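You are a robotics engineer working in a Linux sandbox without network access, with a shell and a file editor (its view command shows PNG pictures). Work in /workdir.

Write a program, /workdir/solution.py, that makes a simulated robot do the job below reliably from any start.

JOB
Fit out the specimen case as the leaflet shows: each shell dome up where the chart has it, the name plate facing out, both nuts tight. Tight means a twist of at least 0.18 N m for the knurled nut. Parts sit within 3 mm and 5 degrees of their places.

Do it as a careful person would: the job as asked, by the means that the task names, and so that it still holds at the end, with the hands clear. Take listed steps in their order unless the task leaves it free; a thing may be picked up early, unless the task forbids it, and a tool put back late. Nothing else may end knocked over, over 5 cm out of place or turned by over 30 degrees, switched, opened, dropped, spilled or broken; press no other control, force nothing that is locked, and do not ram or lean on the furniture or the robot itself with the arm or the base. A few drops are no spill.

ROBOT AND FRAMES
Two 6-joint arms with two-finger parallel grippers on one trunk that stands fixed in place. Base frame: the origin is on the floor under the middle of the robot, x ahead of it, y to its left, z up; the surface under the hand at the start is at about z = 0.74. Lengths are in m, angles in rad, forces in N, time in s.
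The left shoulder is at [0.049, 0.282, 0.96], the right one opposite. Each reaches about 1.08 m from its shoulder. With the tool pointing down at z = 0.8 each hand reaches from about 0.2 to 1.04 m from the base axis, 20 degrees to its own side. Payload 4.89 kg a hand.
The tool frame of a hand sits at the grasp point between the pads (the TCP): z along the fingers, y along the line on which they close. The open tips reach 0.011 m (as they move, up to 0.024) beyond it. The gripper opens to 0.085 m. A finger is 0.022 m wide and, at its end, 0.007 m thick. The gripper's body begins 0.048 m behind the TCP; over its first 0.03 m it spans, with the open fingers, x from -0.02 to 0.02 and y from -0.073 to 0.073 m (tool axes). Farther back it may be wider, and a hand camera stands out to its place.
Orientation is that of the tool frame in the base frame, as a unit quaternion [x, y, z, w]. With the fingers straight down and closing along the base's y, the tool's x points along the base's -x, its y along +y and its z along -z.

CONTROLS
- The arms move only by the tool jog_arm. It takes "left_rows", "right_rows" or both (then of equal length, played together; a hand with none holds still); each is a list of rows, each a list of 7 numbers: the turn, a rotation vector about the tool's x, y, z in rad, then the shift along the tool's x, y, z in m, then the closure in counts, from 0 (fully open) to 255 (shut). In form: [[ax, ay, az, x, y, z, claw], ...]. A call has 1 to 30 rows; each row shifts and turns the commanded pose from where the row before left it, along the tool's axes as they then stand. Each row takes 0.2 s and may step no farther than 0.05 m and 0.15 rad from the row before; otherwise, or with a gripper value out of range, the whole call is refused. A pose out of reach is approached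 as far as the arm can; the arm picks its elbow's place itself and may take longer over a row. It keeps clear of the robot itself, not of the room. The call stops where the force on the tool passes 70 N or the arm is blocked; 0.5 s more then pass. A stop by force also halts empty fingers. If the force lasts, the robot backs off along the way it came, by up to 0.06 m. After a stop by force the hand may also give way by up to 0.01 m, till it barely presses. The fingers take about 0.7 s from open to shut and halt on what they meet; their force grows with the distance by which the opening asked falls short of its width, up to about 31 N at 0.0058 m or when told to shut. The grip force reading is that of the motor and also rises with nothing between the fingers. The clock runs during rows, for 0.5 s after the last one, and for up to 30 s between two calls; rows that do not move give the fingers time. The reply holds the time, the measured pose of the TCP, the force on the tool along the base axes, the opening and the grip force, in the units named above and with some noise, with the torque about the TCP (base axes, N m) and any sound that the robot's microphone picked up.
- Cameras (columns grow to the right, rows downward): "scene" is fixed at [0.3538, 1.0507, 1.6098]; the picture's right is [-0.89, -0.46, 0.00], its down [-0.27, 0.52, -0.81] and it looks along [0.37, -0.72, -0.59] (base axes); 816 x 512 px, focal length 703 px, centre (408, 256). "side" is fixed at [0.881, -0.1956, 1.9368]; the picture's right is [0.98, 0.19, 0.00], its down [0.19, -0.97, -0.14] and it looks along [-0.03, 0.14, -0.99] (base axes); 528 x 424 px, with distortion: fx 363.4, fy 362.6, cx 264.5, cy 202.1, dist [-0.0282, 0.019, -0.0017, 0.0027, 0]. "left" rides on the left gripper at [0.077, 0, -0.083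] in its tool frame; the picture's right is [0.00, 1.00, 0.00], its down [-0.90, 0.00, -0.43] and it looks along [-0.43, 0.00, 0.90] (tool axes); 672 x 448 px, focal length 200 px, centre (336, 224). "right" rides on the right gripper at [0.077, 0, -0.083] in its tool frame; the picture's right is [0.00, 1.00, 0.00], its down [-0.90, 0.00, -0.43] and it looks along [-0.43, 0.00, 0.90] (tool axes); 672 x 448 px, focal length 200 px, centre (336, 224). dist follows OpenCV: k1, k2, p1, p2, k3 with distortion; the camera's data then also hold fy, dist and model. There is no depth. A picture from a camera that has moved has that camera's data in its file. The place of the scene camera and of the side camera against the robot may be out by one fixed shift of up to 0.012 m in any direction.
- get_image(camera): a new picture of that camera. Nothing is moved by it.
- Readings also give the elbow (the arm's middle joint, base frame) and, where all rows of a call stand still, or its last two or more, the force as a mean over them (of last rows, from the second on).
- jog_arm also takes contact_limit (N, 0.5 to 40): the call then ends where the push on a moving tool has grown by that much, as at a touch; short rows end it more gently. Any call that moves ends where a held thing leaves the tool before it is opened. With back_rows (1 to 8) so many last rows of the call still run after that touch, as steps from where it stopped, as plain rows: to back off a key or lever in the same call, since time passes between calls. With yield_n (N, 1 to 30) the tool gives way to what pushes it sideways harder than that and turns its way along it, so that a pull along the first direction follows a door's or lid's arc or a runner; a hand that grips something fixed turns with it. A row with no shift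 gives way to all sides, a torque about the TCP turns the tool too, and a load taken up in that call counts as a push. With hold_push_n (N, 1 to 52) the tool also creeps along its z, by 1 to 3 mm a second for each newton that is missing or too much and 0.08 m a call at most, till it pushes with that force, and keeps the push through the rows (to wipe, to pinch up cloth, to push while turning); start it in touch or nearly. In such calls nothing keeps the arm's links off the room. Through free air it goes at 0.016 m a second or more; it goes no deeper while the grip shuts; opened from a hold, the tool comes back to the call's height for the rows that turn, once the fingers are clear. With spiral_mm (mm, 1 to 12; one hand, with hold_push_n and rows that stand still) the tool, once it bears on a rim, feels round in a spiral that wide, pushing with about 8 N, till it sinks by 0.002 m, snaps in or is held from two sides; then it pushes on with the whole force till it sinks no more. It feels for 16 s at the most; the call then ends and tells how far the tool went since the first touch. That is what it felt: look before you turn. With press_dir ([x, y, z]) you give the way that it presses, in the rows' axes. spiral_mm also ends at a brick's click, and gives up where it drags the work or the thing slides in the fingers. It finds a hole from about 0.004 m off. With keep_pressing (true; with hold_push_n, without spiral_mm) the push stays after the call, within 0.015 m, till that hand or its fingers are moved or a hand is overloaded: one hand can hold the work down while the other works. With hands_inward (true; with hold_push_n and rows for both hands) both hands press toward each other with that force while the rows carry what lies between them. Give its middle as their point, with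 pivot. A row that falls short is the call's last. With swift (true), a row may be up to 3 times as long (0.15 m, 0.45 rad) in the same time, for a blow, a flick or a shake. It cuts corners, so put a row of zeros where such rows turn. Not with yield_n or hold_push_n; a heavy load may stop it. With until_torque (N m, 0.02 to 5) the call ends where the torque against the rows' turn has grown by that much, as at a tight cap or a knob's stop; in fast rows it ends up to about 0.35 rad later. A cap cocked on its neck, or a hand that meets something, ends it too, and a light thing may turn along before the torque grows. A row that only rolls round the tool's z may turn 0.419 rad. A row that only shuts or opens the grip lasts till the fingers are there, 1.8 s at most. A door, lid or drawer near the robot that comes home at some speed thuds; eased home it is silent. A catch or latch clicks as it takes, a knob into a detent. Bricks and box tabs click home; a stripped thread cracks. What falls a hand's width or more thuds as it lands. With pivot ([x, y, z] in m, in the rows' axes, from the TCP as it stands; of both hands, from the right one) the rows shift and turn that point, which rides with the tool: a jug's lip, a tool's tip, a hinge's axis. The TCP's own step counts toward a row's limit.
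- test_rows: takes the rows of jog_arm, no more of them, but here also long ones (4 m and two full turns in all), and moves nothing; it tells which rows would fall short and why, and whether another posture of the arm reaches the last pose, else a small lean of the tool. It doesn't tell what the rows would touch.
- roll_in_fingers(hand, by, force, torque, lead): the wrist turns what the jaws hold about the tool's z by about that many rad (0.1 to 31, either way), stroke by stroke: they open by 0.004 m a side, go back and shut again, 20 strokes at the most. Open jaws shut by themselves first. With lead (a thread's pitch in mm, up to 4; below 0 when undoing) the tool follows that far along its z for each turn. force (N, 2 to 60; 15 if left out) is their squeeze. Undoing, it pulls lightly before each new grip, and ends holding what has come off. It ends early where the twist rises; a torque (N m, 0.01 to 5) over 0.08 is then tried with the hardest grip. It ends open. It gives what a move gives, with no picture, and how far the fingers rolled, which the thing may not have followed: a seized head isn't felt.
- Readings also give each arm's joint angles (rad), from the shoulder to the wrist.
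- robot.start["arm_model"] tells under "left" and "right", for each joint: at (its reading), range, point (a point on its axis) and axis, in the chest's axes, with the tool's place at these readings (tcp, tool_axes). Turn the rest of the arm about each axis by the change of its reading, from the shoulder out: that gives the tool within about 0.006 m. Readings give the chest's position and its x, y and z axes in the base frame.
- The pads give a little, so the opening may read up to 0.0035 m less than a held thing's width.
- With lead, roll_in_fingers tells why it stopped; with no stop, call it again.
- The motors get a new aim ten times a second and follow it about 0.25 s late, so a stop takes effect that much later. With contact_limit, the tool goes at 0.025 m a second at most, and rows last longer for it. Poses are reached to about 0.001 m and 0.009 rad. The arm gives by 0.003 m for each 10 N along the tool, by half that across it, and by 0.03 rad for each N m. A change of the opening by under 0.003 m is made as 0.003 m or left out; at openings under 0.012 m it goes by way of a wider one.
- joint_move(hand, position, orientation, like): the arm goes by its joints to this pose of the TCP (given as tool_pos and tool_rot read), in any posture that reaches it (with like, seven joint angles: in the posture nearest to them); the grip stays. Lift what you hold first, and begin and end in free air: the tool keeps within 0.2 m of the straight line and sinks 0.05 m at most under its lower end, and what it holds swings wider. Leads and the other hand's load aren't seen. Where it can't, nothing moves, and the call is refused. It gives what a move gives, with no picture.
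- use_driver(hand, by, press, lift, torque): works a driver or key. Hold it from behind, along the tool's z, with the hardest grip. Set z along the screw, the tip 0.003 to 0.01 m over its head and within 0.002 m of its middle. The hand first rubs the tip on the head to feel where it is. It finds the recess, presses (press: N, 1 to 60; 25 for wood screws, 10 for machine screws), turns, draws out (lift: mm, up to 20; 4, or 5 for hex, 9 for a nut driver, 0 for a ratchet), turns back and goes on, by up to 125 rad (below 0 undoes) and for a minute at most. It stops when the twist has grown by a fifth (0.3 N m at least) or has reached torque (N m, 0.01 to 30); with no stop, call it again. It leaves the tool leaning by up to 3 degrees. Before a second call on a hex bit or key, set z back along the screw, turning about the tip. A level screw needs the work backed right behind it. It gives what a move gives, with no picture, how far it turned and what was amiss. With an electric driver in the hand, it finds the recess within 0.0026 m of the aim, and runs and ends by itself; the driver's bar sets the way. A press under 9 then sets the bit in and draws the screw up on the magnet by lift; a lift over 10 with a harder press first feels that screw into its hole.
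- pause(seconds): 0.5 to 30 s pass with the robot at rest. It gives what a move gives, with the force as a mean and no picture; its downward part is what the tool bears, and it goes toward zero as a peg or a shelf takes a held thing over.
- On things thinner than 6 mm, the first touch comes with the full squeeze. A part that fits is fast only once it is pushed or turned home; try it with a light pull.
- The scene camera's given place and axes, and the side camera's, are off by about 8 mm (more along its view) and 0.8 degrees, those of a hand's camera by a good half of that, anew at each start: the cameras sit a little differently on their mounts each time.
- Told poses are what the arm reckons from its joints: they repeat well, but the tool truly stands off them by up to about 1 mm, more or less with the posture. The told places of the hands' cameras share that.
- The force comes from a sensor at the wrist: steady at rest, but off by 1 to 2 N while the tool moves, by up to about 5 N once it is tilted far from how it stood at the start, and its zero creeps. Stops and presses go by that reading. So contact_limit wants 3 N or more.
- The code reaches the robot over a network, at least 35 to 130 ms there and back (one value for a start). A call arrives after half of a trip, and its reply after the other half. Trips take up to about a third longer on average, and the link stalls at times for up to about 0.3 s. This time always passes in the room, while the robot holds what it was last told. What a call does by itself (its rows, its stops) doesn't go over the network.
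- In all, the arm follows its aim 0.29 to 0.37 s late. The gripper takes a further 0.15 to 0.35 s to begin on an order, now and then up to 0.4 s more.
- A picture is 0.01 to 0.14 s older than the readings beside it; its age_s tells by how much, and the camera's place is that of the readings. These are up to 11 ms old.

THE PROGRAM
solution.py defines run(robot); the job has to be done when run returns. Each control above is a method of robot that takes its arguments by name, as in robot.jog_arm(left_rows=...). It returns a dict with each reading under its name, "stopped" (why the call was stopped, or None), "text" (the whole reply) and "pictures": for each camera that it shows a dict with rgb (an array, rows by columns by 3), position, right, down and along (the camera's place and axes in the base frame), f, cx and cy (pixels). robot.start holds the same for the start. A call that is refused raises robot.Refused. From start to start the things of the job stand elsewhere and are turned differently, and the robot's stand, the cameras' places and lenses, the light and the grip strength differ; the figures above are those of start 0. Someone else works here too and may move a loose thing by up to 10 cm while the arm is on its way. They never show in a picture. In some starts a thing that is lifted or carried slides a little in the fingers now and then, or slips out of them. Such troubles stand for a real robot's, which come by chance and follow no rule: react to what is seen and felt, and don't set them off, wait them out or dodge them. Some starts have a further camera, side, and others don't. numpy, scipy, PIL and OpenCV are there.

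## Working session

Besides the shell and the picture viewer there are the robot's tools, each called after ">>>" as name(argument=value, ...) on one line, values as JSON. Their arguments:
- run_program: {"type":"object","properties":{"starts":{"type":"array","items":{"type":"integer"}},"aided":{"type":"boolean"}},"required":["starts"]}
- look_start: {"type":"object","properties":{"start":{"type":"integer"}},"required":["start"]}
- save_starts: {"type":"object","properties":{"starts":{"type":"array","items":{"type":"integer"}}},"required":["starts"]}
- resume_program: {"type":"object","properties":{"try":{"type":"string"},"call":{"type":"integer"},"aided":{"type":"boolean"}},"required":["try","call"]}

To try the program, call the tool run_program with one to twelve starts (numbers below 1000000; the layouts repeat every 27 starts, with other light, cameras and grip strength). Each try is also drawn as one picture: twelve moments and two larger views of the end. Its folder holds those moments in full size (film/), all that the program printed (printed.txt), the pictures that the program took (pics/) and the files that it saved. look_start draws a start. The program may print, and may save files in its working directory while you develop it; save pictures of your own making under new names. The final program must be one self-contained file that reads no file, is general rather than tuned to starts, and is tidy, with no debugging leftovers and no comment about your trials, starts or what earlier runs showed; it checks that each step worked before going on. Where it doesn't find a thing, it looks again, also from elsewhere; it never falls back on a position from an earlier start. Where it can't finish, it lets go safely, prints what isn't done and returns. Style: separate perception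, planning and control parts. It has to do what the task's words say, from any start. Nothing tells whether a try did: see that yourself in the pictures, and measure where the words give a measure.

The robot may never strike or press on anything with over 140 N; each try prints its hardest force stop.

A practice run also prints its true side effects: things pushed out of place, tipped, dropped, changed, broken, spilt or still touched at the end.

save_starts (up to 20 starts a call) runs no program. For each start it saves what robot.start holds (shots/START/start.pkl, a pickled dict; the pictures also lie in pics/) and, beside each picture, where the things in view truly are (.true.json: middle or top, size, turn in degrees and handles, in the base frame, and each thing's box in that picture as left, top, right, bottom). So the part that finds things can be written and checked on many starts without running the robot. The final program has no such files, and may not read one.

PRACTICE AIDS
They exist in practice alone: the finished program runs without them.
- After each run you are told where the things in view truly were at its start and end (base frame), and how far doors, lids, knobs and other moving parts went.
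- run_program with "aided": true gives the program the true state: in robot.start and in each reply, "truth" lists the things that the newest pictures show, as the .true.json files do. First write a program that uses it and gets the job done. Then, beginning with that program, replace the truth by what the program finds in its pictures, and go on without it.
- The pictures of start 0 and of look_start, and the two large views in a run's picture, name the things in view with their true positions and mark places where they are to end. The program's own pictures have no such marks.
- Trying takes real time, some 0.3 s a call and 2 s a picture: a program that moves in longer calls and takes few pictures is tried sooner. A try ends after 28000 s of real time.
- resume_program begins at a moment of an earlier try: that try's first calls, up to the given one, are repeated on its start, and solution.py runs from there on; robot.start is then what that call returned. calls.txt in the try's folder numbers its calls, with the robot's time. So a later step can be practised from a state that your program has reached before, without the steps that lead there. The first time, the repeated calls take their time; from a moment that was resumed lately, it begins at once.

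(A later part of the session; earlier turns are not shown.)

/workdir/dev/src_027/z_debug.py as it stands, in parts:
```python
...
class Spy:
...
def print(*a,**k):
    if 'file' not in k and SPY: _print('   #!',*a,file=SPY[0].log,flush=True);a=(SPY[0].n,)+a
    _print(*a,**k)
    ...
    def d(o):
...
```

```bash
cd /workdir/dev; cat src/d_shells.py; cat build.py; cat off.py; cat check.py; cat x_drop.py
```

```text
# ---- Shells and nuts.


def appearance(colours):
    return np.stack([colours.mean(axis=-1), redness(colours), yellowness(colours)], axis=-1)


def disc(inner, outer, step):
    half = int(outer / step)
    radius = np.hypot(*np.mgrid[-half:half + 1, -half:half + 1]) * step
    kernel = ((radius >= inner) & (radius <= outer)).astype(np.float32)
    return kernel / kernel.sum()


def mean_over(image, kernel):
    return cv2.filter2D(image.astype(np.float32), -1, kernel, borderType=cv2.BORDER_CONSTANT)


def colour_match(looks, shell):
    """Near 1 where the colour is the shell's, allowing for shade and for paler or deeper tints."""
    colour = np.array(shell.colour)
    spread = np.array([0.16, 0.04, 0.04]) + np.array([0.2, 0.2, 0.2]) * abs(colour) + 0.08 * np.hypot(*colour[1:])
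    return np.exp(-0.25 * (((looks - colour) / spread) ** 2).sum(axis=-1))


def bare_table(looks):
    return (abs(looks[..., 0] + 0.1) < 0.35) & (abs(looks[..., 1]) < 0.06) & (abs(looks[..., 2] - 0.02) < 0.09)


def find_shells(views, shells, blank):
    """Rough places and scores of the shells that lie on the table, by name."""
    grid = Grid((0.56, -0.7), (1.12, 0.7), 2 * MM)
    core, halo = disc(0, 10 * MM, grid.step), disc(28 * MM, 35 * MM, grid.step)
    points = grid.points(TABLE + 8 * MM)
    scores, count = np.zeros((len(shells), *points.shape[:2])), 0.4
    for view in views:
        colours, valid = top_down(view, grid, TABLE + 8 * MM)
        valid &= ~hidden_behind(points.reshape(-1, 3), view.pose[:3, 3], blank, -3 * MM).reshape(valid.shape)
        looks = appearance(np.log(mean_over(np.exp(colours), core).clip(1e-3)))
        alone = mean_over(bare_table(appearance(cv2.blur(colours, (3, 3)))) & valid, halo)
        alone /= np.maximum(mean_over(valid, halo), 0.4)
        weight = (mean_over(valid, core) > 0.95) * np.minimum(1, 0.3 / np.linalg.norm(points - view.pose[:3, 3], axis=2))
        scores += [weight * alone * ndimage.maximum_filter(colour_match(looks, shell), 3) for shell in shells]
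        count = count + weight
    scores = ndimage.gaussian_filter(scores / count, (0, 2, 2))
    best = scores.max(axis=0)
    cells = np.argwhere((best == ndimage.maximum_filter(best, 25)) & (best > 0.08))
    table = ndimage.maximum_filter(scores, (1, 7, 7))[:, cells[:, 0], cells[:, 1]]
    return {shells[k].name: (flat(*grid.place(*cells[j]), 0, TABLE), table[k, j])
            for k, j in zip(*linear_sum_assignment(-table)) if table[k, j] > 0.08}


def shell_pattern(shell, scale=0.96, tint_weight=0.5):
    colour = np.array(shell.colour) * (0.5, 1, 1)

    def tint(colours):
        looks = appearance(cv2.GaussianBlur(colours, (0, 0), 1.0)) * (0.5, 1, 1)
        along = looks @ colour / (colour @ colour)
        across = np.linalg.norm(looks - along[..., None] * colour, axis=-1) / np.linalg.norm(colour)
        return 0.5 * (along - 0.7 * across)

    outline = shell.outline(scale, 150)
    tangents = np.roll(outline, -1, axis=0) - np.roll(outline, 1, axis=0)
    return Pattern(0.3 * shell.height * MM, [np.c_[outline, tangents]], tint,
                   [shell.outline(share, 120) for share in (0.6, 0.7, 0.8, 0.9)],
                   [shell.outline(share, 120) for share in (1.04, 1.12, 1.2)], tint_weight)


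def locate_piece(view, piece, rough, radius, blank):
    """The pose of a piece that lies within that radius of the rough one, and the score of the match.

    The colour tells which piece it is; the rim alone tells exactly where, since shade misleads the colour.
    """
    def slide(pattern, grid, yaws):
        return slide_pattern(pattern, [view], grid, yaws, blank * (grid is wide), rough[2, 3])

    wide = Grid.around(rough, radius + 32 * MM, 1.2 * MM)
    if piece in NUTS:
        return slide(NUT_PATTERN, Grid.around(slide(NUT_PATTERN, wide, [0])[0], 36 * MM, 0.5 * MM), [0])
    yaws = np.arange(0, 360 / piece.arms if piece.arms else 180 if piece.oblong else 1, 6) * DEG
    pose, score = slide(shell_pattern(piece), wide, yaws)
    near = Grid.around(pose, piece.length * MM / 2 + 6 * MM, 0.4 * MM)
    if len(yaws) > 1:
        yaws = yaw_of(slide(shell_pattern(piece, 0.95, 0), near, yaws)[0]) + np.arange(-4, 4.1) * DEG
    rims = [slide(shell_pattern(piece, scale, 0), near, yaws) for scale in (0.92, 0.95, 0.98)]
    return max(rims, key=lambda rim: rim[1])[0], score


NUT_PATTERN = Pattern(
    NUT_HEIGHT, [top_edges(NUT, np.eye(4), NUT_HEIGHT)], yellowness,
    [ring((0, 0, 0), radius * MM, 40)[0][:, :2] for radius in (6, 8, 10, 12)],
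    [ring((0, 0, 0), radius * MM, 60)[0][:, :2] for radius in (22, 26)])


def find_nuts(views, blank):
    """Rough places of what looks like a nut on the table, the likeliest first."""
    grid, blank, places = Grid((0.58, -0.85), (1.08, 0.45), 1.5 * MM), list(blank), []
    for _ in range(4):
        pose, score = slide_pattern(NUT_PATTERN, views, grid, [0], blank)
        if score < 0.5:
            break
        places.append(pose)
        blank.append(Body(NUTS[0].bulk, pose))
    return places


def holder_shows(views, case_pose):
    """Whether the foot of the brass holder lies before the wall at -y of that pose."""
    holder = np.array([(x, -84, 3) for x in range(-24, 25, 2)]) * MM
    beside = np.array([(s * x, -84, 3) for x in range(50, 76, 2) for s in (1, -1)]) * MM
    votes = []
    for view in views:
        eye = apply(inverse(case_pose), view.pose[:3, 3])
        pixels = [view.project(apply(case_pose, points)) for points in (holder, beside)]
        if eye[1] < -0.085 and min(view.sees(p).mean() for p in pixels) > 0.9:
            tints = [np.median(yellowness(np.log(np.maximum(view.sample(p[None]), 0) + 8))) for p in pixels]
            votes.append(tints[0] - tints[1])
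    return bool(votes) and np.median(votes) > 0.25


# python3 build.py stage1,stage2 [state.pkl]   |  python3 build.py final
import sys,glob,pickle,base64
src=''.join(open(f).read() for f in sorted(glob.glob('/workdir/dev/src/[a-y]_*.py')))
if sys.argv[1]=='final': src=''.join(l for l in src.splitlines(True) if not l.lstrip().startswith('note(')).rstrip()+'\n'
else:
    st,n=None,0
    if len(sys.argv)>2:
        n,d=pickle.load(open(sys.argv[2],'rb'));n=int(sys.argv[3]) if len(sys.argv)>3 else n;st=base64.b64encode(pickle.dumps(d)).decode();print('resume at call',n)
    stages=[open(s[1:]).read() if s[0]=='@' else s for s in sys.argv[1].split(',')]
    src+=f"STAGES={stages!r}\nSTATE={st!r}\nCALL0={n}\n"+open('/workdir/dev/src/z_debug.py').read()
open('/workdir/solution.py','w').write(src);compile(src,'s','exec')
# offline helpers
import glob,pickle,json,sys,time,os
for _f in sorted(glob.glob('/workdir/dev/src/[a-y]_*.py')): exec(compile(open(_f).read(),_f,'exec'))
def V(f,cam):
    p=pickle.load(open(f,'rb'));return View(p,cam,p['tp'],p['gap'])
def truth(s):
    out={}
    for f in glob.glob(f'/workdir/shots/{s}/pics/*.true.json'):
        d=json.load(open(f));d=d if isinstance(d,list) else d.get('things',d)
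        for t in d: out[(t['name'],tuple(t['centre']))]=t
    return list(out.values())
def draw(view,bodies,sc=2):
    im=cv2.resize(view.rgb[:,:,::-1].astype(np.uint8),None,fx=sc,fy=sc,interpolation=cv2.INTER_CUBIC)
    for b in bodies:
        P=apply(b.pose,b.shape.points);uv=view.project(P);ok=view.sees(uv)&~hidden_behind(P,view.pose[:3,3],bodies)
        for u in uv[ok]: cv2.circle(im,tuple(np.round((u+.5)*sc-.5).astype(int)),1,(255,0,0),-1)
    return np.ascontiguousarray(im[::-1,::-1])
def sheet(ims,cols,name='a'):
    ims=list(ims)
    while len(ims)%cols: ims.append(ims[0]*0)
    cv2.imwrite(f'/workdir/v/{name}.png',np.vstack([np.hstack(ims[i:i+cols]) for i in range(0,len(ims),cols)]))
def ps(p): return '(%.1f %.1f %.1f yaw %.2f)'%(*(p[:3,3]*1000),yaw_of(p)/DEG)
def ms(c):
    d=inverse(CAMERA_MOUNT)@c.mount;return np.round(np.r_[d[:3,3],turn_vector(d[:3,:3])]*1000,1)
def W(run,n):
    f=glob.glob(f'/workdir/runs/{run}*/v{n:04d}.pkl')[0];d=pickle.load(open(f,'rb'));c=Camera();c.mount=d['mount']
    Rc=d['tool'][:3,:3]@CAMERA_MOUNT[:3,:3]
    return View(dict(rgb=d['rgb'],right=Rc[:,0],down=Rc[:,1],along=Rc[:,2],f=200.1,cx=336,cy=224),c,d['tool'][:3,3],d['gap'])
def state(run,st): return pickle.load(open(glob.glob(f'/workdir/runs/{run}*/state_{st}.pkl')[0],'rb'))[1]
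# python3 check.py 027  -> errors of the parts against their seats, from the logged truth
from off import *
for run in sorted(glob.glob(f'/workdir/runs/{sys.argv[1]}*')):
    for which in sys.argv[2:] or ['final']:
        try: T=json.load(open(run+f'/{which}.json'))
        except Exception: print(run[-9:],'none');continue
        if not T: continue
        P=lambda t: flat(*t['centre'][:2],t['yaw']*DEG,t['foot_top_z'][0])
        c=[t for t in T if t['name']=='specimen case'][0];C=P(c)@flat(0,3*MM)
        sh=[np.array(t['centre'][:2]) for t in T if t['name']=='short divider']
        sh=[p for p in sh if np.hypot(*(p-C[:2,3]))<.11]
        if len(sh)==4:
            u=C[:2,0];sh.sort(key=lambda p:p@u);d=(sh[3]-sh[0])*3+(sh[2]-sh[1]);C=flat(*(np.mean(sh,0)+C[:2,3])/2,np.arctan2(d[1],d[0])*.5+.5*(yaw_of(C) if abs(yaw_of(C))<3 else 0),TABLE)
        out=[]
        for t in T:
            o=inverse(C)@P(t)
            if t['name'] in SHELLS:
                o=inverse(cell_seat(t['name']))@o;e=np.hypot(*o[:2,3])/MM;y=wrap(yaw_of(o),np.pi)/DEG
                out.append('%s %.1f'%(t['name'].split()[1][:4]+('T' if 'turban' in t['name'] else ''),e)+('/%d'%round(y) if SHELLS[t['name']].oblong else '')+('!' if e>3 or SHELLS[t['name']].oblong and abs(y)>5 else '')+(' tilt%s'%t['tilt'] if t['tilt'] else ''))
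            elif t['name']!='specimen case':
                seats={'long divider':[SEAT_LONG],'short divider':SEAT_SHORTS,'name plate':[SEAT_PLATE]}[t['name']]
                e=min(np.linalg.norm((inverse(s)@o)[:3,3]) for s in seats)/MM
                if e>2 or t['tilt']: out.append('%s %.1f tilt %s!'%(t['name'],e,t['tilt']))
        print(run.split('_')[-1][5:],' '.join(out))
rng=np.random.default_rng(int(self.case.pose[0,3]*1e6))
for shell in sorted(SHELLS.values(), key=lambda shell: (self.case.pose @ cell_seat(shell.name))[1, 3]):
    try:
        seat=self.case.pose@cell_seat(shell.name)
        hand,_=self.fetch(shell,seat);self.take_piece(hand,shell)
        off=np.array([rng.uniform(-.022,.022),rng.uniform(-.005,.036),0])
        yaw=tool_yaw(hand.tool_at(seat))+rng.uniform(-.4,.4) if shell.oblong else rng.uniform(-.7,.7)
        goal=raised(tool_for(shifted(seat,off),hand.in_hand,yaw),CARRY_Z-TABLE-CASE_FLOOR)
        hand.carry(goal);note('DROP',shell.name,ps(inverse(self.case.pose@cell_seat(shell.name))@hand.load.pose))
        hand.set_opening(hand.gap+.006)
    except Trouble as t: print('pre',shell.name,t);self.let_go()
    if not self.keep_trying(shell.name,self.place_shell,shell): print('FAILED',shell.name)
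self.park(L);self.park(R);final(self,'open')
```

```bash
cd /workdir/dev; cat ed.py; cat lg.sh; cat > slips.py <<'E'
import glob,re,sys
n=0
for f in sorted(glob.glob('/workdir/runs/0[2-9]*/log.txt')):
    L=[l for l in open(f)]
    grip=None;last=None;lifts=0;step=''
    for i,l in enumerate(L):
        m=re.match(r'(\d+) jog_arm (\w+) (\d+) (\{.*?\}) t ([\d.]+) (\[.*?\]) .* gap ([\d.]+) ([\d.]+) (.*?)\|',l)
        if 'DONE' in l: step=l.split('DONE')[1].strip()
        if not m: continue
        t,pos,gap,force,st=float(m[5]),eval(m[6]),float(m[7]),float(m[8]),m[9]
        side=m[2]
        if 'left the tool' in st and grip: print(f.split('/')[3],'after',step,'call',m[1],'dt %.1f'%(t-grip[0]),'gap %.1f'%(grip[2]*1e3),'moved',[round((a-b)*1e3) for a,b in zip(pos,grip[1])]);grip=None
        if m[3]=='1' and force>15 and gap>.002 and not(grip and t-grip[0]<1): grip=(t,pos,gap);n+=1
print(n)
E
python3 slips.py
```

```text
def sub(p,*pairs):
    p='/workdir/dev/src/'+p;s=open(p).read()
    for a,b in zip(pairs[::2],pairs[1::2]):
        if isinstance(a,tuple):
            i=s.index(a[0]);j=s.index(a[1],i) if a[1] else len(s);s=s[:i]+b+s[j:]
        else:
            assert s.count(a)==1,(p,a,s.count(a));s=s.replace(a,b)
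    open(p,'w').write(s)
#!/bin/bash
# lg.sh run from to
f=$(ls -d /workdir/runs/$1*|head -1)/log.txt
awk -v a=$2 -v b=$3 '{ if ($1 ~ /^[0-9]+$/) n=$1; if (n>=a && n<=b) print }' $f | sed -e 's/| \(left\|right\) joints allow[^]]*\]//' -e 's/jog_arm //' -e 's/; the commanded pose now.*got//' -e 's/ None//' -e 's/ {}//' | cut -c1-${4:-230}
026_start101 after short divider 4 call 183 dt 1.4 gap 28.1 moved [-1, -7, 64]
026_start102 after sea urchin call 213 dt 26.0 gap 34.8 moved [-18, 485, 5]
026_start103 after finding the things call 27 dt 3.0 gap 22.7 moved [14, -152, 66]
026_start104 after ribbed cockle call 234 dt 1.2 gap 37.4 moved [0, 0, 56]
026_start104 after cushion star call 260 dt 24.6 gap 38.2 moved [288, 441, -49]
027_start32 after sea urchin call 382 dt 1.1 gap 39.1 moved [-1, 1, 24]
027_start32 after sea urchin call 392 dt 1.1 gap 38.9 moved [0, 0, 33]
027_start35 after sea urchin call 218 dt 3.4 gap 40.9 moved [-51, 18, 12]
027_start35 after rock mussel call 306 dt 3.3 gap 30.7 moved [-44, -174, 64]
027_start35 after rock mussel call 318 dt 2.2 gap 30.4 moved [-19, -67, 64]
027_start36 after ribbed cockle call 256 dt 2.7 gap 31.7 moved [2, -135, 63]
027_start39 after ribbed cockle call 257 dt 21.7 gap 31.3 moved [246, 352, -34]
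027_start40 after short divider 4 call 181 dt 6.4 gap 34.8 moved [-143, -201, 21]
028_start49 after sea urchin call 554 dt 20.6 gap 40.6 moved [3, 3, 6]
028_start55 after sea urchin call 594 dt 22.2 gap 40.8 moved [5, -1, 9]
028_start55 after turban snail call 1164 dt 75.9 gap 23.1 moved [-72, -68, 8]
028_start58 after short divider 4 call 541 dt 1.8 gap 30.8 moved [13, 15, 57]
028_start69 after short divider 3 call 200 dt 33.4 gap 28.3 moved [-69, -366, 19]
028_start69 after cushion star call 343 dt 1.9 gap 32.4 moved [-35, -34, 64]
1140
```

```bash
cd /workdir/runs; grep -h -E "divider|plate|lid" 02[5-8]*/printed.txt | grep -v FAILED | cut -c1-140 | sort | uniq -c | sort -rn | head -30; grep -l "left the tool" 0*/log.txt | wc -l; grep -h "left the tool" 0*/log.txt | grep -E "gap 0.00[0-9]" | wc -l; grep -H "left the tool" 01*/log.txt 02[0-5]*/log.txt | cut -c1-120
```

```text
      1 57 bringing the case within reach: the lid is out of reach
      1 53 bringing the case within reach: the lid is out of reach
      1 49 bringing the case within reach: the lid is out of reach
      1 45 bringing the case within reach: the lid is out of reach
      1 437 first nut: the lid is not where it was
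      1 435 name plate: a part has left the rack
      1 433 name plate: a part has left the rack
      1 431 name plate: a part has left the rack
      1 421 name plate: the name plate didn't go into its holder
      1 393 name plate: a part has left the rack
      1 391 name plate: a part has left the rack
      1 39 bringing the case within reach: the lid is not where it was
      1 389 name plate: a part has left the rack
      1 379 name plate: the name plate didn't go into its holder
      1 35 bringing the case within reach: the lid is not where it was
      1 31 bringing the case within reach: the lid is not where it was
      1 173 short divider 4: the right hand missed its grip
      1 165 short divider 4: the right hand missed its grip
      1 157 short divider 4: the right hand missed its grip
      1 157 short divider 4: a part is out of reach
      1 153 short divider 4: a part is out of reach
      1 149 short divider 4: the right hand missed its grip
      1 149 short divider 4: a part is out of reach
      1 145 short divider 4: a part is out of reach
      1 128 short divider 2: a part has left the rack
      1 126 short divider 2: a part has left the rack
      1 124 short divider 2: a part has left the rack
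      1 113 short divider 2: the right hand met something with its load
13
1
```

```bash
cd /workdir/runs; for f in 02[6-8]*/log.txt; do grep -n -B4 "left the tool" $f | grep -E "left the tool|#" | cut -c1-100 | sed "s|^|${f:0:12} |" | grep "left the\|jog_arm" ; done | head -50
```

```text
026_start101 260:183 jog_arm left 28 {} t 373.9 [0.7726, 0.3265, 0.8284] [-0.389, 0.921, 0.003, 0.0] F [-0.1, 0.1
026_start102 311:213 jog_arm left 2 {} t 426.1 [0.7394, 0.2996, 0.8182] [0.141, 0.99, -0.002, -0.002] F [-0.3, -0
026_start103 34:27 jog_arm right 16 {} t 58.3 [0.7089, -0.2038, 0.8389] [-0.008, 0.994, 0.001, 0.105] F [-0.1, -0
026_start104 346:234 jog_arm left 14 {} t 475.4 [0.9644, 0.1989, 0.8215] [-0.01, 0.999, -0.001, 0.051] F [-0.5, 0
026_start104 384:260 jog_arm left 1 {} t 528.9 [0.9678, 0.3125, 0.7649] [0.057, 0.998, -0.003, 0.025] F [-0.5, -1
027_start32/ 565:382 jog_arm left 12 {} t 790.3 [0.9685, 0.2823, 0.7941] [-0.052, 0.998, 0.0, 0.026] F [-0.5, 0.1
027_start32/ 566:   #! wedge clam: the left hand was stopped in row 3 (left hand): the held thing left the tool; 
027_start32/ 579:392 jog_arm left 11 {} t 805.7 [0.9693, 0.2791, 0.8035] [-0.051, 0.997, 0.004, 0.052] F [-0.3, -
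027_start32/ 580:   #! wedge clam: the left hand was stopped in row 3 (left hand): the held thing left the tool; 
027_start35/ 317:218 jog_arm left 7 {'contact_limit': 3} t 462.0 [0.8915, 0.1369, 0.7754] [0.296, 0.954, -0.017, 
027_start35/ 450:306 jog_arm left 20 {} t 634.0 [0.7055, 0.0729, 0.8267] [0.243, 0.97, 0.002, 0.002] F [-1.2, 0.9
027_start35/ 451:   #! turban snail: the left hand was stopped in row 14 (left hand): the held thing left the too
027_start35/ 469:318 jog_arm left 16 {} t 652.8 [0.7117, 0.0884, 0.8266] [-0.321, 0.947, 0.002, 0.003] F [-1.1, 1
027_start35/ 470:   #! turban snail: the left hand was stopped in row 8 (left hand): the held thing left the tool
027_start36/ 374:256 jog_arm left 27 {} t 519.6 [0.6728, 0.2235, 0.8271] [0.129, 0.992, 0.003, -0.002] F [0.7, 0.
027_start36/ 375:   #! violet snail: the left hand was stopped in row 12 (left hand): the held thing left the too
027_start39/ 378:257 jog_arm left 1 {} t 517.8 [0.9997, 0.2366, 0.7775] [-0.032, 0.994, 0.004, 0.107] F [-0.3, 0.
027_start40/ 259:181 jog_arm left 1 {} t 368.9 [0.7393, 0.1523, 0.7848] [0.002, 1.0, 0.0, -0.002] F [-1.1, 0.7, 0
028_start49/ 790:554 jog_arm left 1 {} t 960.3 [0.6675, -0.1183, 0.776] [0.358, 0.934, -0.002, -0.002] F [-0.4, -
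028_start55/ 844:594 jog_arm left 1 {} t 1001.6 [0.6902, -0.2228, 0.781] [-0.4, 0.917, 0.0, 0.001] F [-0.3, 0.0, 
028_start55/ 1678:1164 jog_arm left 1 {} t 1918.3 [0.6851, -0.2219, 0.7808] [0.373, 0.928, 0.002, 0.003] F [-0.2,
028_start55/ 1693:1175 jog_arm left 1 {} t 1935.3 [0.6845, -0.2213, 0.7794] [0.367, 0.93, 0.0, 0.004] F [-0.6, -0
028_start58/ 768:541 jog_arm right 4 {} t 948.6 [0.7647, -0.1659, 0.8289] [-0.439, 0.898, 0.001, 0.0] F [0.5, 0.4
028_start58/ 769:   #! sea urchin: the right hand was stopped in row 4 (right hand): the held thing left the tool
028_start69/ 286:200 jog_arm right 1 {} t 408.1 [0.6886, -0.2439, 0.7834] [0.602, 0.798, 0.002, -0.001] F [-0.4, 
028_start69/ 337:236 jog_arm right 1 {} t 472.1 [0.6903, -0.2487, 0.7808] [0.483, 0.875, 0.004, -0.001] F [0.5, 0
028_start69/ 495:343 jog_arm left 15 {} t 672.5 [0.781, 0.3448, 0.8283] [-0.002, 1.0, 0.0, 0.002] F [-1.0, -1.1, 
028_start69/ 496:   #! pre ribbed cockle the left hand was stopped in row 7 (left hand): the held thing left the 
```

```bash
cd /workdir/dev; grep -n "DONE lid" ../runs/027_start37/log.txt; n=$(grep -B1 "DONE lid" ../runs/027_start37/log.txt | head -1 | cut -d' ' -f1); ./lg.sh 027_start37 $n $((n+75)) 200 | grep -v get_image | sed -e 's/ M \[[^]]*\]//' | cut -c1-190; cat ../runs/027_start37/printed.txt | tail -5
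```

```text
554:   # DONE lid
372 right 1 t 745.4 [0.7078, 0.0671, 0.8398] [-0.027, 0.988, 0.003, 0.154] F [-0.9, -1.2, 0.0] gap 0.0396 0.1 
   # DONE lid
373 right 12 t 749.4 [0.7407, -0.296, 0.9299] [-0.003, 1.0, 0.003, 0.001] F [-0.9, -0.5, 0.1] gap 0.0848 0.1 
375 right 8 t 751.8 [0.8809, -0.4751, 0.9499] [-0.003, 1.0, 0.002, 0.001] F [-0.4, -0.5, -0.2] gap 0.0848 0.0 
377 right 6 t 753.9 [0.7411, -0.4952, 0.9296] [-0.003, 1.0, -0.001, 0.001] F [-0.5, -0.5, -1.5] gap 0.0848 0.1 
   # found first nut (653.5 -266.5 740.0 yaw 0.00)
   # found second nut (790.0 -422.5 740.0 yaw 0.00)
379 right 9 t 759.3 [0.7306, -0.2668, 0.8218] [-0.003, 1.0, -0.001, 0.0] F [-0.6, -0.7, 0.3] gap 0.0848 0.1 
   # sight first nut 0.02 (653.6 -265.2 740.0 yaw 0.00) 1.35 in case (329.7 -81.6 0.0 yaw 86.97) 
381 right 4 t 761.0 [0.6528, -0.2661, 0.793] [-0.003, 1.0, 0.0, 0.0] F [-0.8, -1.1, 0.6] gap 0.038 0.0 
382 right 15 {'contact_limit': 3} t 764.7 [0.6535, -0.2659, 0.7627] [-0.003, 1.0, 0.0, 0.0] F [0.1, 0.1, 0.6] gap 0.038 0.0 stopped in row 15 (right hand): the force on the too
   # take first nut width 26.00 short 4.40 yaw -0.00
383 right 1 t 765.6 [0.6534, -0.2659, 0.764] [-0.003, 1.0, 0.0, 0.0] F [0.1, 0.1, 0.0] gap 0.038 0.1 
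384 right 1 t 767.2 [0.6534, -0.2658, 0.7641] [-0.003, 1.0, 0.0, 0.0] F [-0.2, -0.2, 0.2] gap 0.0248 20.9 
   # gap 24.80
385 right 9 t 769.7 [0.6597, -0.2313, 0.776] [-0.003, 1.0, 0.0, 0.0] F [-0.4, -1.0, -0.4] gap 0.0248 20.6 
386 right 7 {'contact_limit': 3} t 771.8 [0.6598, -0.2313, 0.7637] [-0.003, 1.0, 0.0, 0.0] F [0.3, -0.6, 0.6] gap 0.0248 20.8 stopped in row 7 (right hand): the force on the too
   # put 3.67 24.80
387 right 1 t 773.1 [0.6598, -0.2313, 0.7637] [-0.007, 1.0, 0.0, 0.0] F [0.0, -0.5, 0.3] gap 0.0292 0.1 
388 right 4 t 774.7 [0.66, -0.2312, 0.7986] [-0.007, 1.0, 0.0, 0.001] F [-0.3, -0.6, -0.1] gap 0.0292 0.1 
389 right 11 t 777.6 [0.5599, -0.5013, 0.9809] [0.001, 1.0, -0.001, 0.002] F [-0.1, 0.2, -0.6] gap 0.0848 0.0 
390 left 21 t 782.5 [0.7151, -0.2077, 0.8193] [-0.002, 1.0, 0.001, -0.001] F [1.1, 0.4, 0.2] gap 0.0848 0.0 
   # sight first nut 0.02 (659.6 -232.3 740.0 yaw 0.00) 1.24 in case (297.2 -73.9 0.0 yaw 86.97) 
392 left 5 t 784.6 [0.6603, -0.2316, 0.793] [-0.002, 1.0, 0.0, 0.0] F [1.0, 0.1, 0.1] gap 0.0376 0.1 
393 left 15 {'contact_limit': 3} t 788.2 [0.6605, -0.2318, 0.7633] [-0.002, 1.0, 0.0, 0.0] F [1.0, 0.4, 0.6] gap 0.0376 0.1 stopped in row 15 (left hand): the force on the tool c
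   # take first nut width 26.00 short 5.05 yaw -0.00
394 left 1 t 789.1 [0.6606, -0.2318, 0.764] [-0.002, 1.0, -0.001, 0.0] F [0.8, 0.4, 0.1] gap 0.0376 0.0 
395 left 1 t 790.5 [0.6607, -0.2318, 0.7642] [-0.002, 1.0, -0.001, 0.0] F [0.9, 0.7, 0.5] gap 0.0248 20.7 
   # gap 24.80
396 left 28 t 796.8 [0.7094, 0.244, 0.8292] [-0.002, 1.0, 0.003, -0.002] F [1.0, 0.1, -0.4] gap 0.0252 20.8 
397 left 1 t 797.7 [0.7095, 0.2428, 0.8245] [-0.002, 1.0, 0.003, -0.002] F [1.1, 0.0, -0.2] gap 0.0252 20.9 
   # refit lid 0 (717.0 68.7 778.4 yaw -87.13) 0.76 164 moved 0.71
399 left 1 t 798.8 [0.7095, 0.2428, 0.8247] [-0.002, 1.0, 0.003, -0.002] F [1.0, 0.1, -0.1] gap 0.0252 20.9 
400 left 16 {'contact_limit': 3} t 801.0 [0.7088, 0.2436, 0.8209] [-0.002, 1.0, 0.003, -0.002] F [0.9, 0.3, 0.6] gap 0.0252 20.5 stopped in row 8 (left hand): the force on the to
   # nut (-0.9 -0.7 14.3 yaw 87.13)
401 left 28 t 807.3 [0.7073, 0.2427, 0.8209] [-0.002, 1.0, 0.003, -0.002] F [0.9, 0.2, 0.0] gap 0.0252 21.1 
402 left 13 t 810.6 [0.7099, 0.244, 0.821] [-0.002, 1.0, 0.003, -0.002] F [0.9, 0.0, 0.9] gap 0.0252 20.8 
403 left 10 {'contact_limit': 3} t 811.9 [0.7094, 0.2436, 0.821] [-0.002, 1.0, 0.003, -0.002] F [1.2, 0.3, 0.5] gap 0.0252 21.0 stopped in row 3 (left hand): the force on the too
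   # nut (-0.8 -0.1 14.4 yaw 87.13)
404 left 28 t 818.2 [0.7066, 0.2431, 0.821] [-0.002, 1.0, 0.003, -0.002] F [1.3, 0.1, 0.2] gap 0.0252 21.0 
405 left 13 t 821.6 [0.7099, 0.2427, 0.8205] [-0.003, 1.0, 0.001, -0.001] F [2.2, -2.3, 0.7] gap 0.0252 21.0 
406 left 10 {'contact_limit': 3} t 822.8 [0.7096, 0.243, 0.8209] [-0.003, 1.0, 0.002, -0.002] F [1.0, -0.4, 1.1] gap 0.0252 21.1 stopped in row 3 (left hand): the force on the to
   # nut (-0.2 0.1 14.3 yaw 87.25)
407 left 28 t 829.1 [0.7047, 0.2429, 0.8207] [-0.002, 1.0, 0.002, -0.001] F [1.1, 0.4, 0.1] gap 0.0252 20.7 
408 left 13 t 832.4 [0.7097, 0.2427, 0.8206] [-0.003, 1.0, 0.0, -0.001] F [3.0, -2.2, 2.0] gap 0.0252 20.9 
409 left 10 {'contact_limit': 3} t 833.7 [0.7094, 0.2423, 0.8203] [-0.002, 1.0, 0.001, -0.002] F [1.3, -0.8, 1.3] gap 0.0252 20.9 stopped in row 3 (left hand): the force on the t
   # nut (0.6 -0.1 13.7 yaw 87.13)
   #! first nut: a nut didn't go onto its stud
410 left 1 t 834.7 [0.7095, 0.2422, 0.8202] [-0.002, 1.0, 0.002, -0.001] F [1.2, -0.3, 0.4] gap 0.0252 21.0 
411 left 28 {'contact_limit': 3} t 835.8 [0.7092, 0.2421, 0.8201] [-0.002, 1.0, 0.001, -0.002] F [1.3, -0.5, 0.6] gap 0.0252 20.4 stopped in row 3 (left hand): the force on the t
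412 left 1 t 837.6 [0.7092, 0.2422, 0.8202] [-0.002, 1.0, 0.002, -0.002] F [1.3, 0.2, 0.3] gap 0.0312 0.2 
413 left 1 t 838.5 [0.7089, 0.2424, 0.8305] [-0.002, 1.0, 0.002, -0.001] F [1.2, -0.2, -0.3] gap 0.0312 0.2 
414 right 1 t 839.4 [0.5602, -0.5003, 0.9809] [0.001, 1.0, -0.001, 0.002] F [0.1, -0.5, -0.2] gap 0.0848 0.0 
415 left 4 t 841.8 [0.7842, 0.2423, 0.8218] [-0.002, 1.0, 0.002, -0.002] F [0.9, -0.2, 0.0] gap 0.0852 0.0 
   # sight first nut 0.02 (708.1 240.7 782.0 yaw 0.00) 0.89 in case (-172.3 -0.3 42.0 yaw 87.13) 
417 left 4 t 844.1 [0.7077, 0.2407, 0.8509] [-0.003, 1.0, 0.001, -0.002] F [1.3, 0.3, 0.2] gap 0.0296 0.0 
418 left 20 {'contact_limit': 3} t 848.7 [0.7076, 0.2411, 0.8057] [-0.003, 1.0, 0.001, -0.002] F [1.3, 0.3, 1.4] gap 0.0296 0.1 stopped in row 20 (left hand): the force on the too
   # take first nut width 26.00 short 4.63 yaw -0.00
419 left 1 t 849.6 [0.7076, 0.241, 0.8057] [-0.003, 1.0, 0.001, -0.002] F [1.4, 0.0, 0.3] gap 0.0296 0.0 
420 left 1 t 851.0 [0.7075, 0.241, 0.8065] [-0.003, 1.0, 0.001, -0.002] F [1.0, 0.0, 0.8] gap 0.0252 20.7 
   # gap 25.20
421 left 4 t 852.5 [0.707, 0.2428, 0.8252] [-0.003, 1.0, 0.001, -0.002] F [1.3, 0.1, -0.4] gap 0.0252 21.6 
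   # refit lid 0 (716.7 70.1 778.7 yaw -87.05) 0.80 168 moved 1.49
423 left 1 t 853.6 [0.7073, 0.2442, 0.8249] [-0.003, 1.0, 0.001, -0.002] F [1.2, 0.0, -0.2] gap 0.0252 20.5 
424 left 16 {'contact_limit': 3} t 857.5 [0.7068, 0.2447, 0.813] [-0.003, 1.0, 0.001, -0.002] F [1.1, 0.2, 0.7] gap 0.0252 20.6 stopped in row 16 (left hand): the force on the to
   # nut (-0.6 -0.3 6.1 yaw 87.05)
425 roll_in_fingers left 0 {'hand': 'left', 'by': 31, 'lead': 1.0, 'torque': 0.21630000000000002} t 923.3 [0.7072, 0.2421, 0.8108] [0.984, 0.175, 0.007, -0.002] F [0.8, 0.4, 0.0]
426 roll_in_fingers left 0 {'hand': 'left', 'by': 31, 'lead': 1.0, 'torque': 0.21630000000000002} t 986.8 [0.706, 0.242, 0.809] [0.984, 0.176, 0.005, 0.004] F [1.1, 0.4, 0.0] gap 
427 roll_in_fingers left 0 {'hand': 'left', 'by': 31, 'lead': 1.0, 'torque': 0.21630000000000002} t 1045.0 [0.7073, 0.2417, 0.8076] [-0.022, 1.0, -0.001, 0.008] F [1.3, 0.5, -0.3]
428 left 14 t 1048.6 [0.7073, 0.2416, 0.8076] [-0.044, 0.999, -0.001, 0.008] F [1.1, 0.6, -0.4] gap 0.0384 0.0 
429 left 1 t 1049.9 [0.7073, 0.2417, 0.8076] [-0.044, 0.999, 0.0, 0.008] F [1.2, 1.1, -0.1] gap 0.0252 21.1 
430 left 15 {'until_torque': 0.28} t 1052.3 [0.7072, 0.2417, 0.8076] [-0.003, 1.0, 0.0, 0.008] F [1.0, 0.5, -0.4] gap 0.0252 21.2 stopped in row 6 (left hand): the torque grew b
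431 left 1 t 1053.7 [0.7072, 0.2417, 0.8076] [-0.005, 1.0, -0.001, 0.008] F [1.1, 0.4, -0.3] gap 0.0364 0.0 
432 left 1 t 1054.6 [0.7072, 0.2416, 0.8322] [-0.005, 1.0, -0.001, 0.008] F [0.6, 0.5, -0.5] gap 0.0364 0.1 
433 left 1 t 1055.9 [0.7072, 0.2416, 0.8323] [-0.005, 1.0, -0.001, 0.008] F [0.6, 0.6, -0.5] gap 0.0144 0.1 
434 left 7 {'contact_limit': 3} t 1057.8 [0.7074, 0.243, 0.8226] [-0.005, 1.0, 0.0, 0.001] F [1.1, 0.4, 0.3] gap 0.0144 0.1 stopped in row 6 (left hand): the force on the tool ch
435 left 1 t 1058.7 [0.7075, 0.243, 0.8524] [-0.005, 1.0, 0.0, 0.002] F [0.8, 0.7, -1.0] gap 0.0144 0.2 
   # proud 0.74 True
   # DONE first nut
436 left 11 t 1062.5 [0.5595, 0.4995, 0.9805] [-0.001, 1.0, -0.001, -0.001] F [1.3, 0.2, -0.2] gap 0.0844 0.0 
437 right 11 t 1065.5 [0.8674, -0.4231, 0.8226] [0.001, 1.0, -0.001, 0.001] F [0.0, -0.5, -0.1] gap 0.0848 0.1 
   # sight second nut 0.02 (790.3 -422.2 740.0 yaw 0.00) 1.30 in case (495.5 48.1 0.0 yaw 87.05) 
439 right 4 t 1067.2 [0.7909, -0.4229, 0.7948] [0.001, 1.0, -0.001, 0.002] F [0.1, -0.8, -0.6] gap 0.0376 0.0 
440 right 15 {'contact_limit': 3} t 1070.8 [0.7914, -0.4227, 0.7627] [0.001, 1.0, 0.0, 0.002] F [-0.4, -1.0, 0.1] gap 0.0376 0.0 stopped in row 15 (right hand): the force on the t
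   # take second nut width 26.00 short 4.51 yaw -0.00
441 right 1 t 1071.8 [0.7913, -0.4228, 0.7638] [0.001, 1.0, -0.001, 0.002] F [-0.3, -0.8, -0.3] gap 0.0376 0.1 
442 right 1 t 1073.1 [0.7913, -0.4227, 0.7639] [0.001, 1.0, 0.0, 0.002] F [-0.3, -0.6, 0.1] gap 0.026 20.7 
   # gap 26.00
443 right 22 t 1078.2 [0.7268, -0.1047, 0.823] [0.001, 1.0, 0.0, 0.002] F [-0.5, -0.7, -0.2] gap 0.026 20.7 
   # refit lid 0 (716.5 69.3 778.2 yaw -86.86) 0.81 161 moved 0.86
445 right 1 t 1079.3 [0.7274, -0.1055, 0.8232] [0.001, 1.0, 0.0, 0.002] F [-0.4, -0.9, 0.0] gap 0.026 21.1 
446 right 16 {'contact_limit': 3} t 1082.7 [0.727, -0.1055, 0.8116] [0.001, 1.0, 0.0, 0.002] F [-0.7, -0.5, -2.4] gap 0.026 20.9 stopped in row 14 (right hand): the force on the 
   # nut (0.6 -0.1 5.3 yaw 86.86)
447 roll_in_fingers right 0 {'hand': 'right', 'by': 31, 'lead': 1.0, 'torque': 0.21945} t 1148.2 [0.727, -0.1056, 0.8114] [0.941, 0.338, -0.006, -0.003] F [-0.1, -0.8, 0.3] gap 0.
409 first nut: a nut didn't go onto its stud
```

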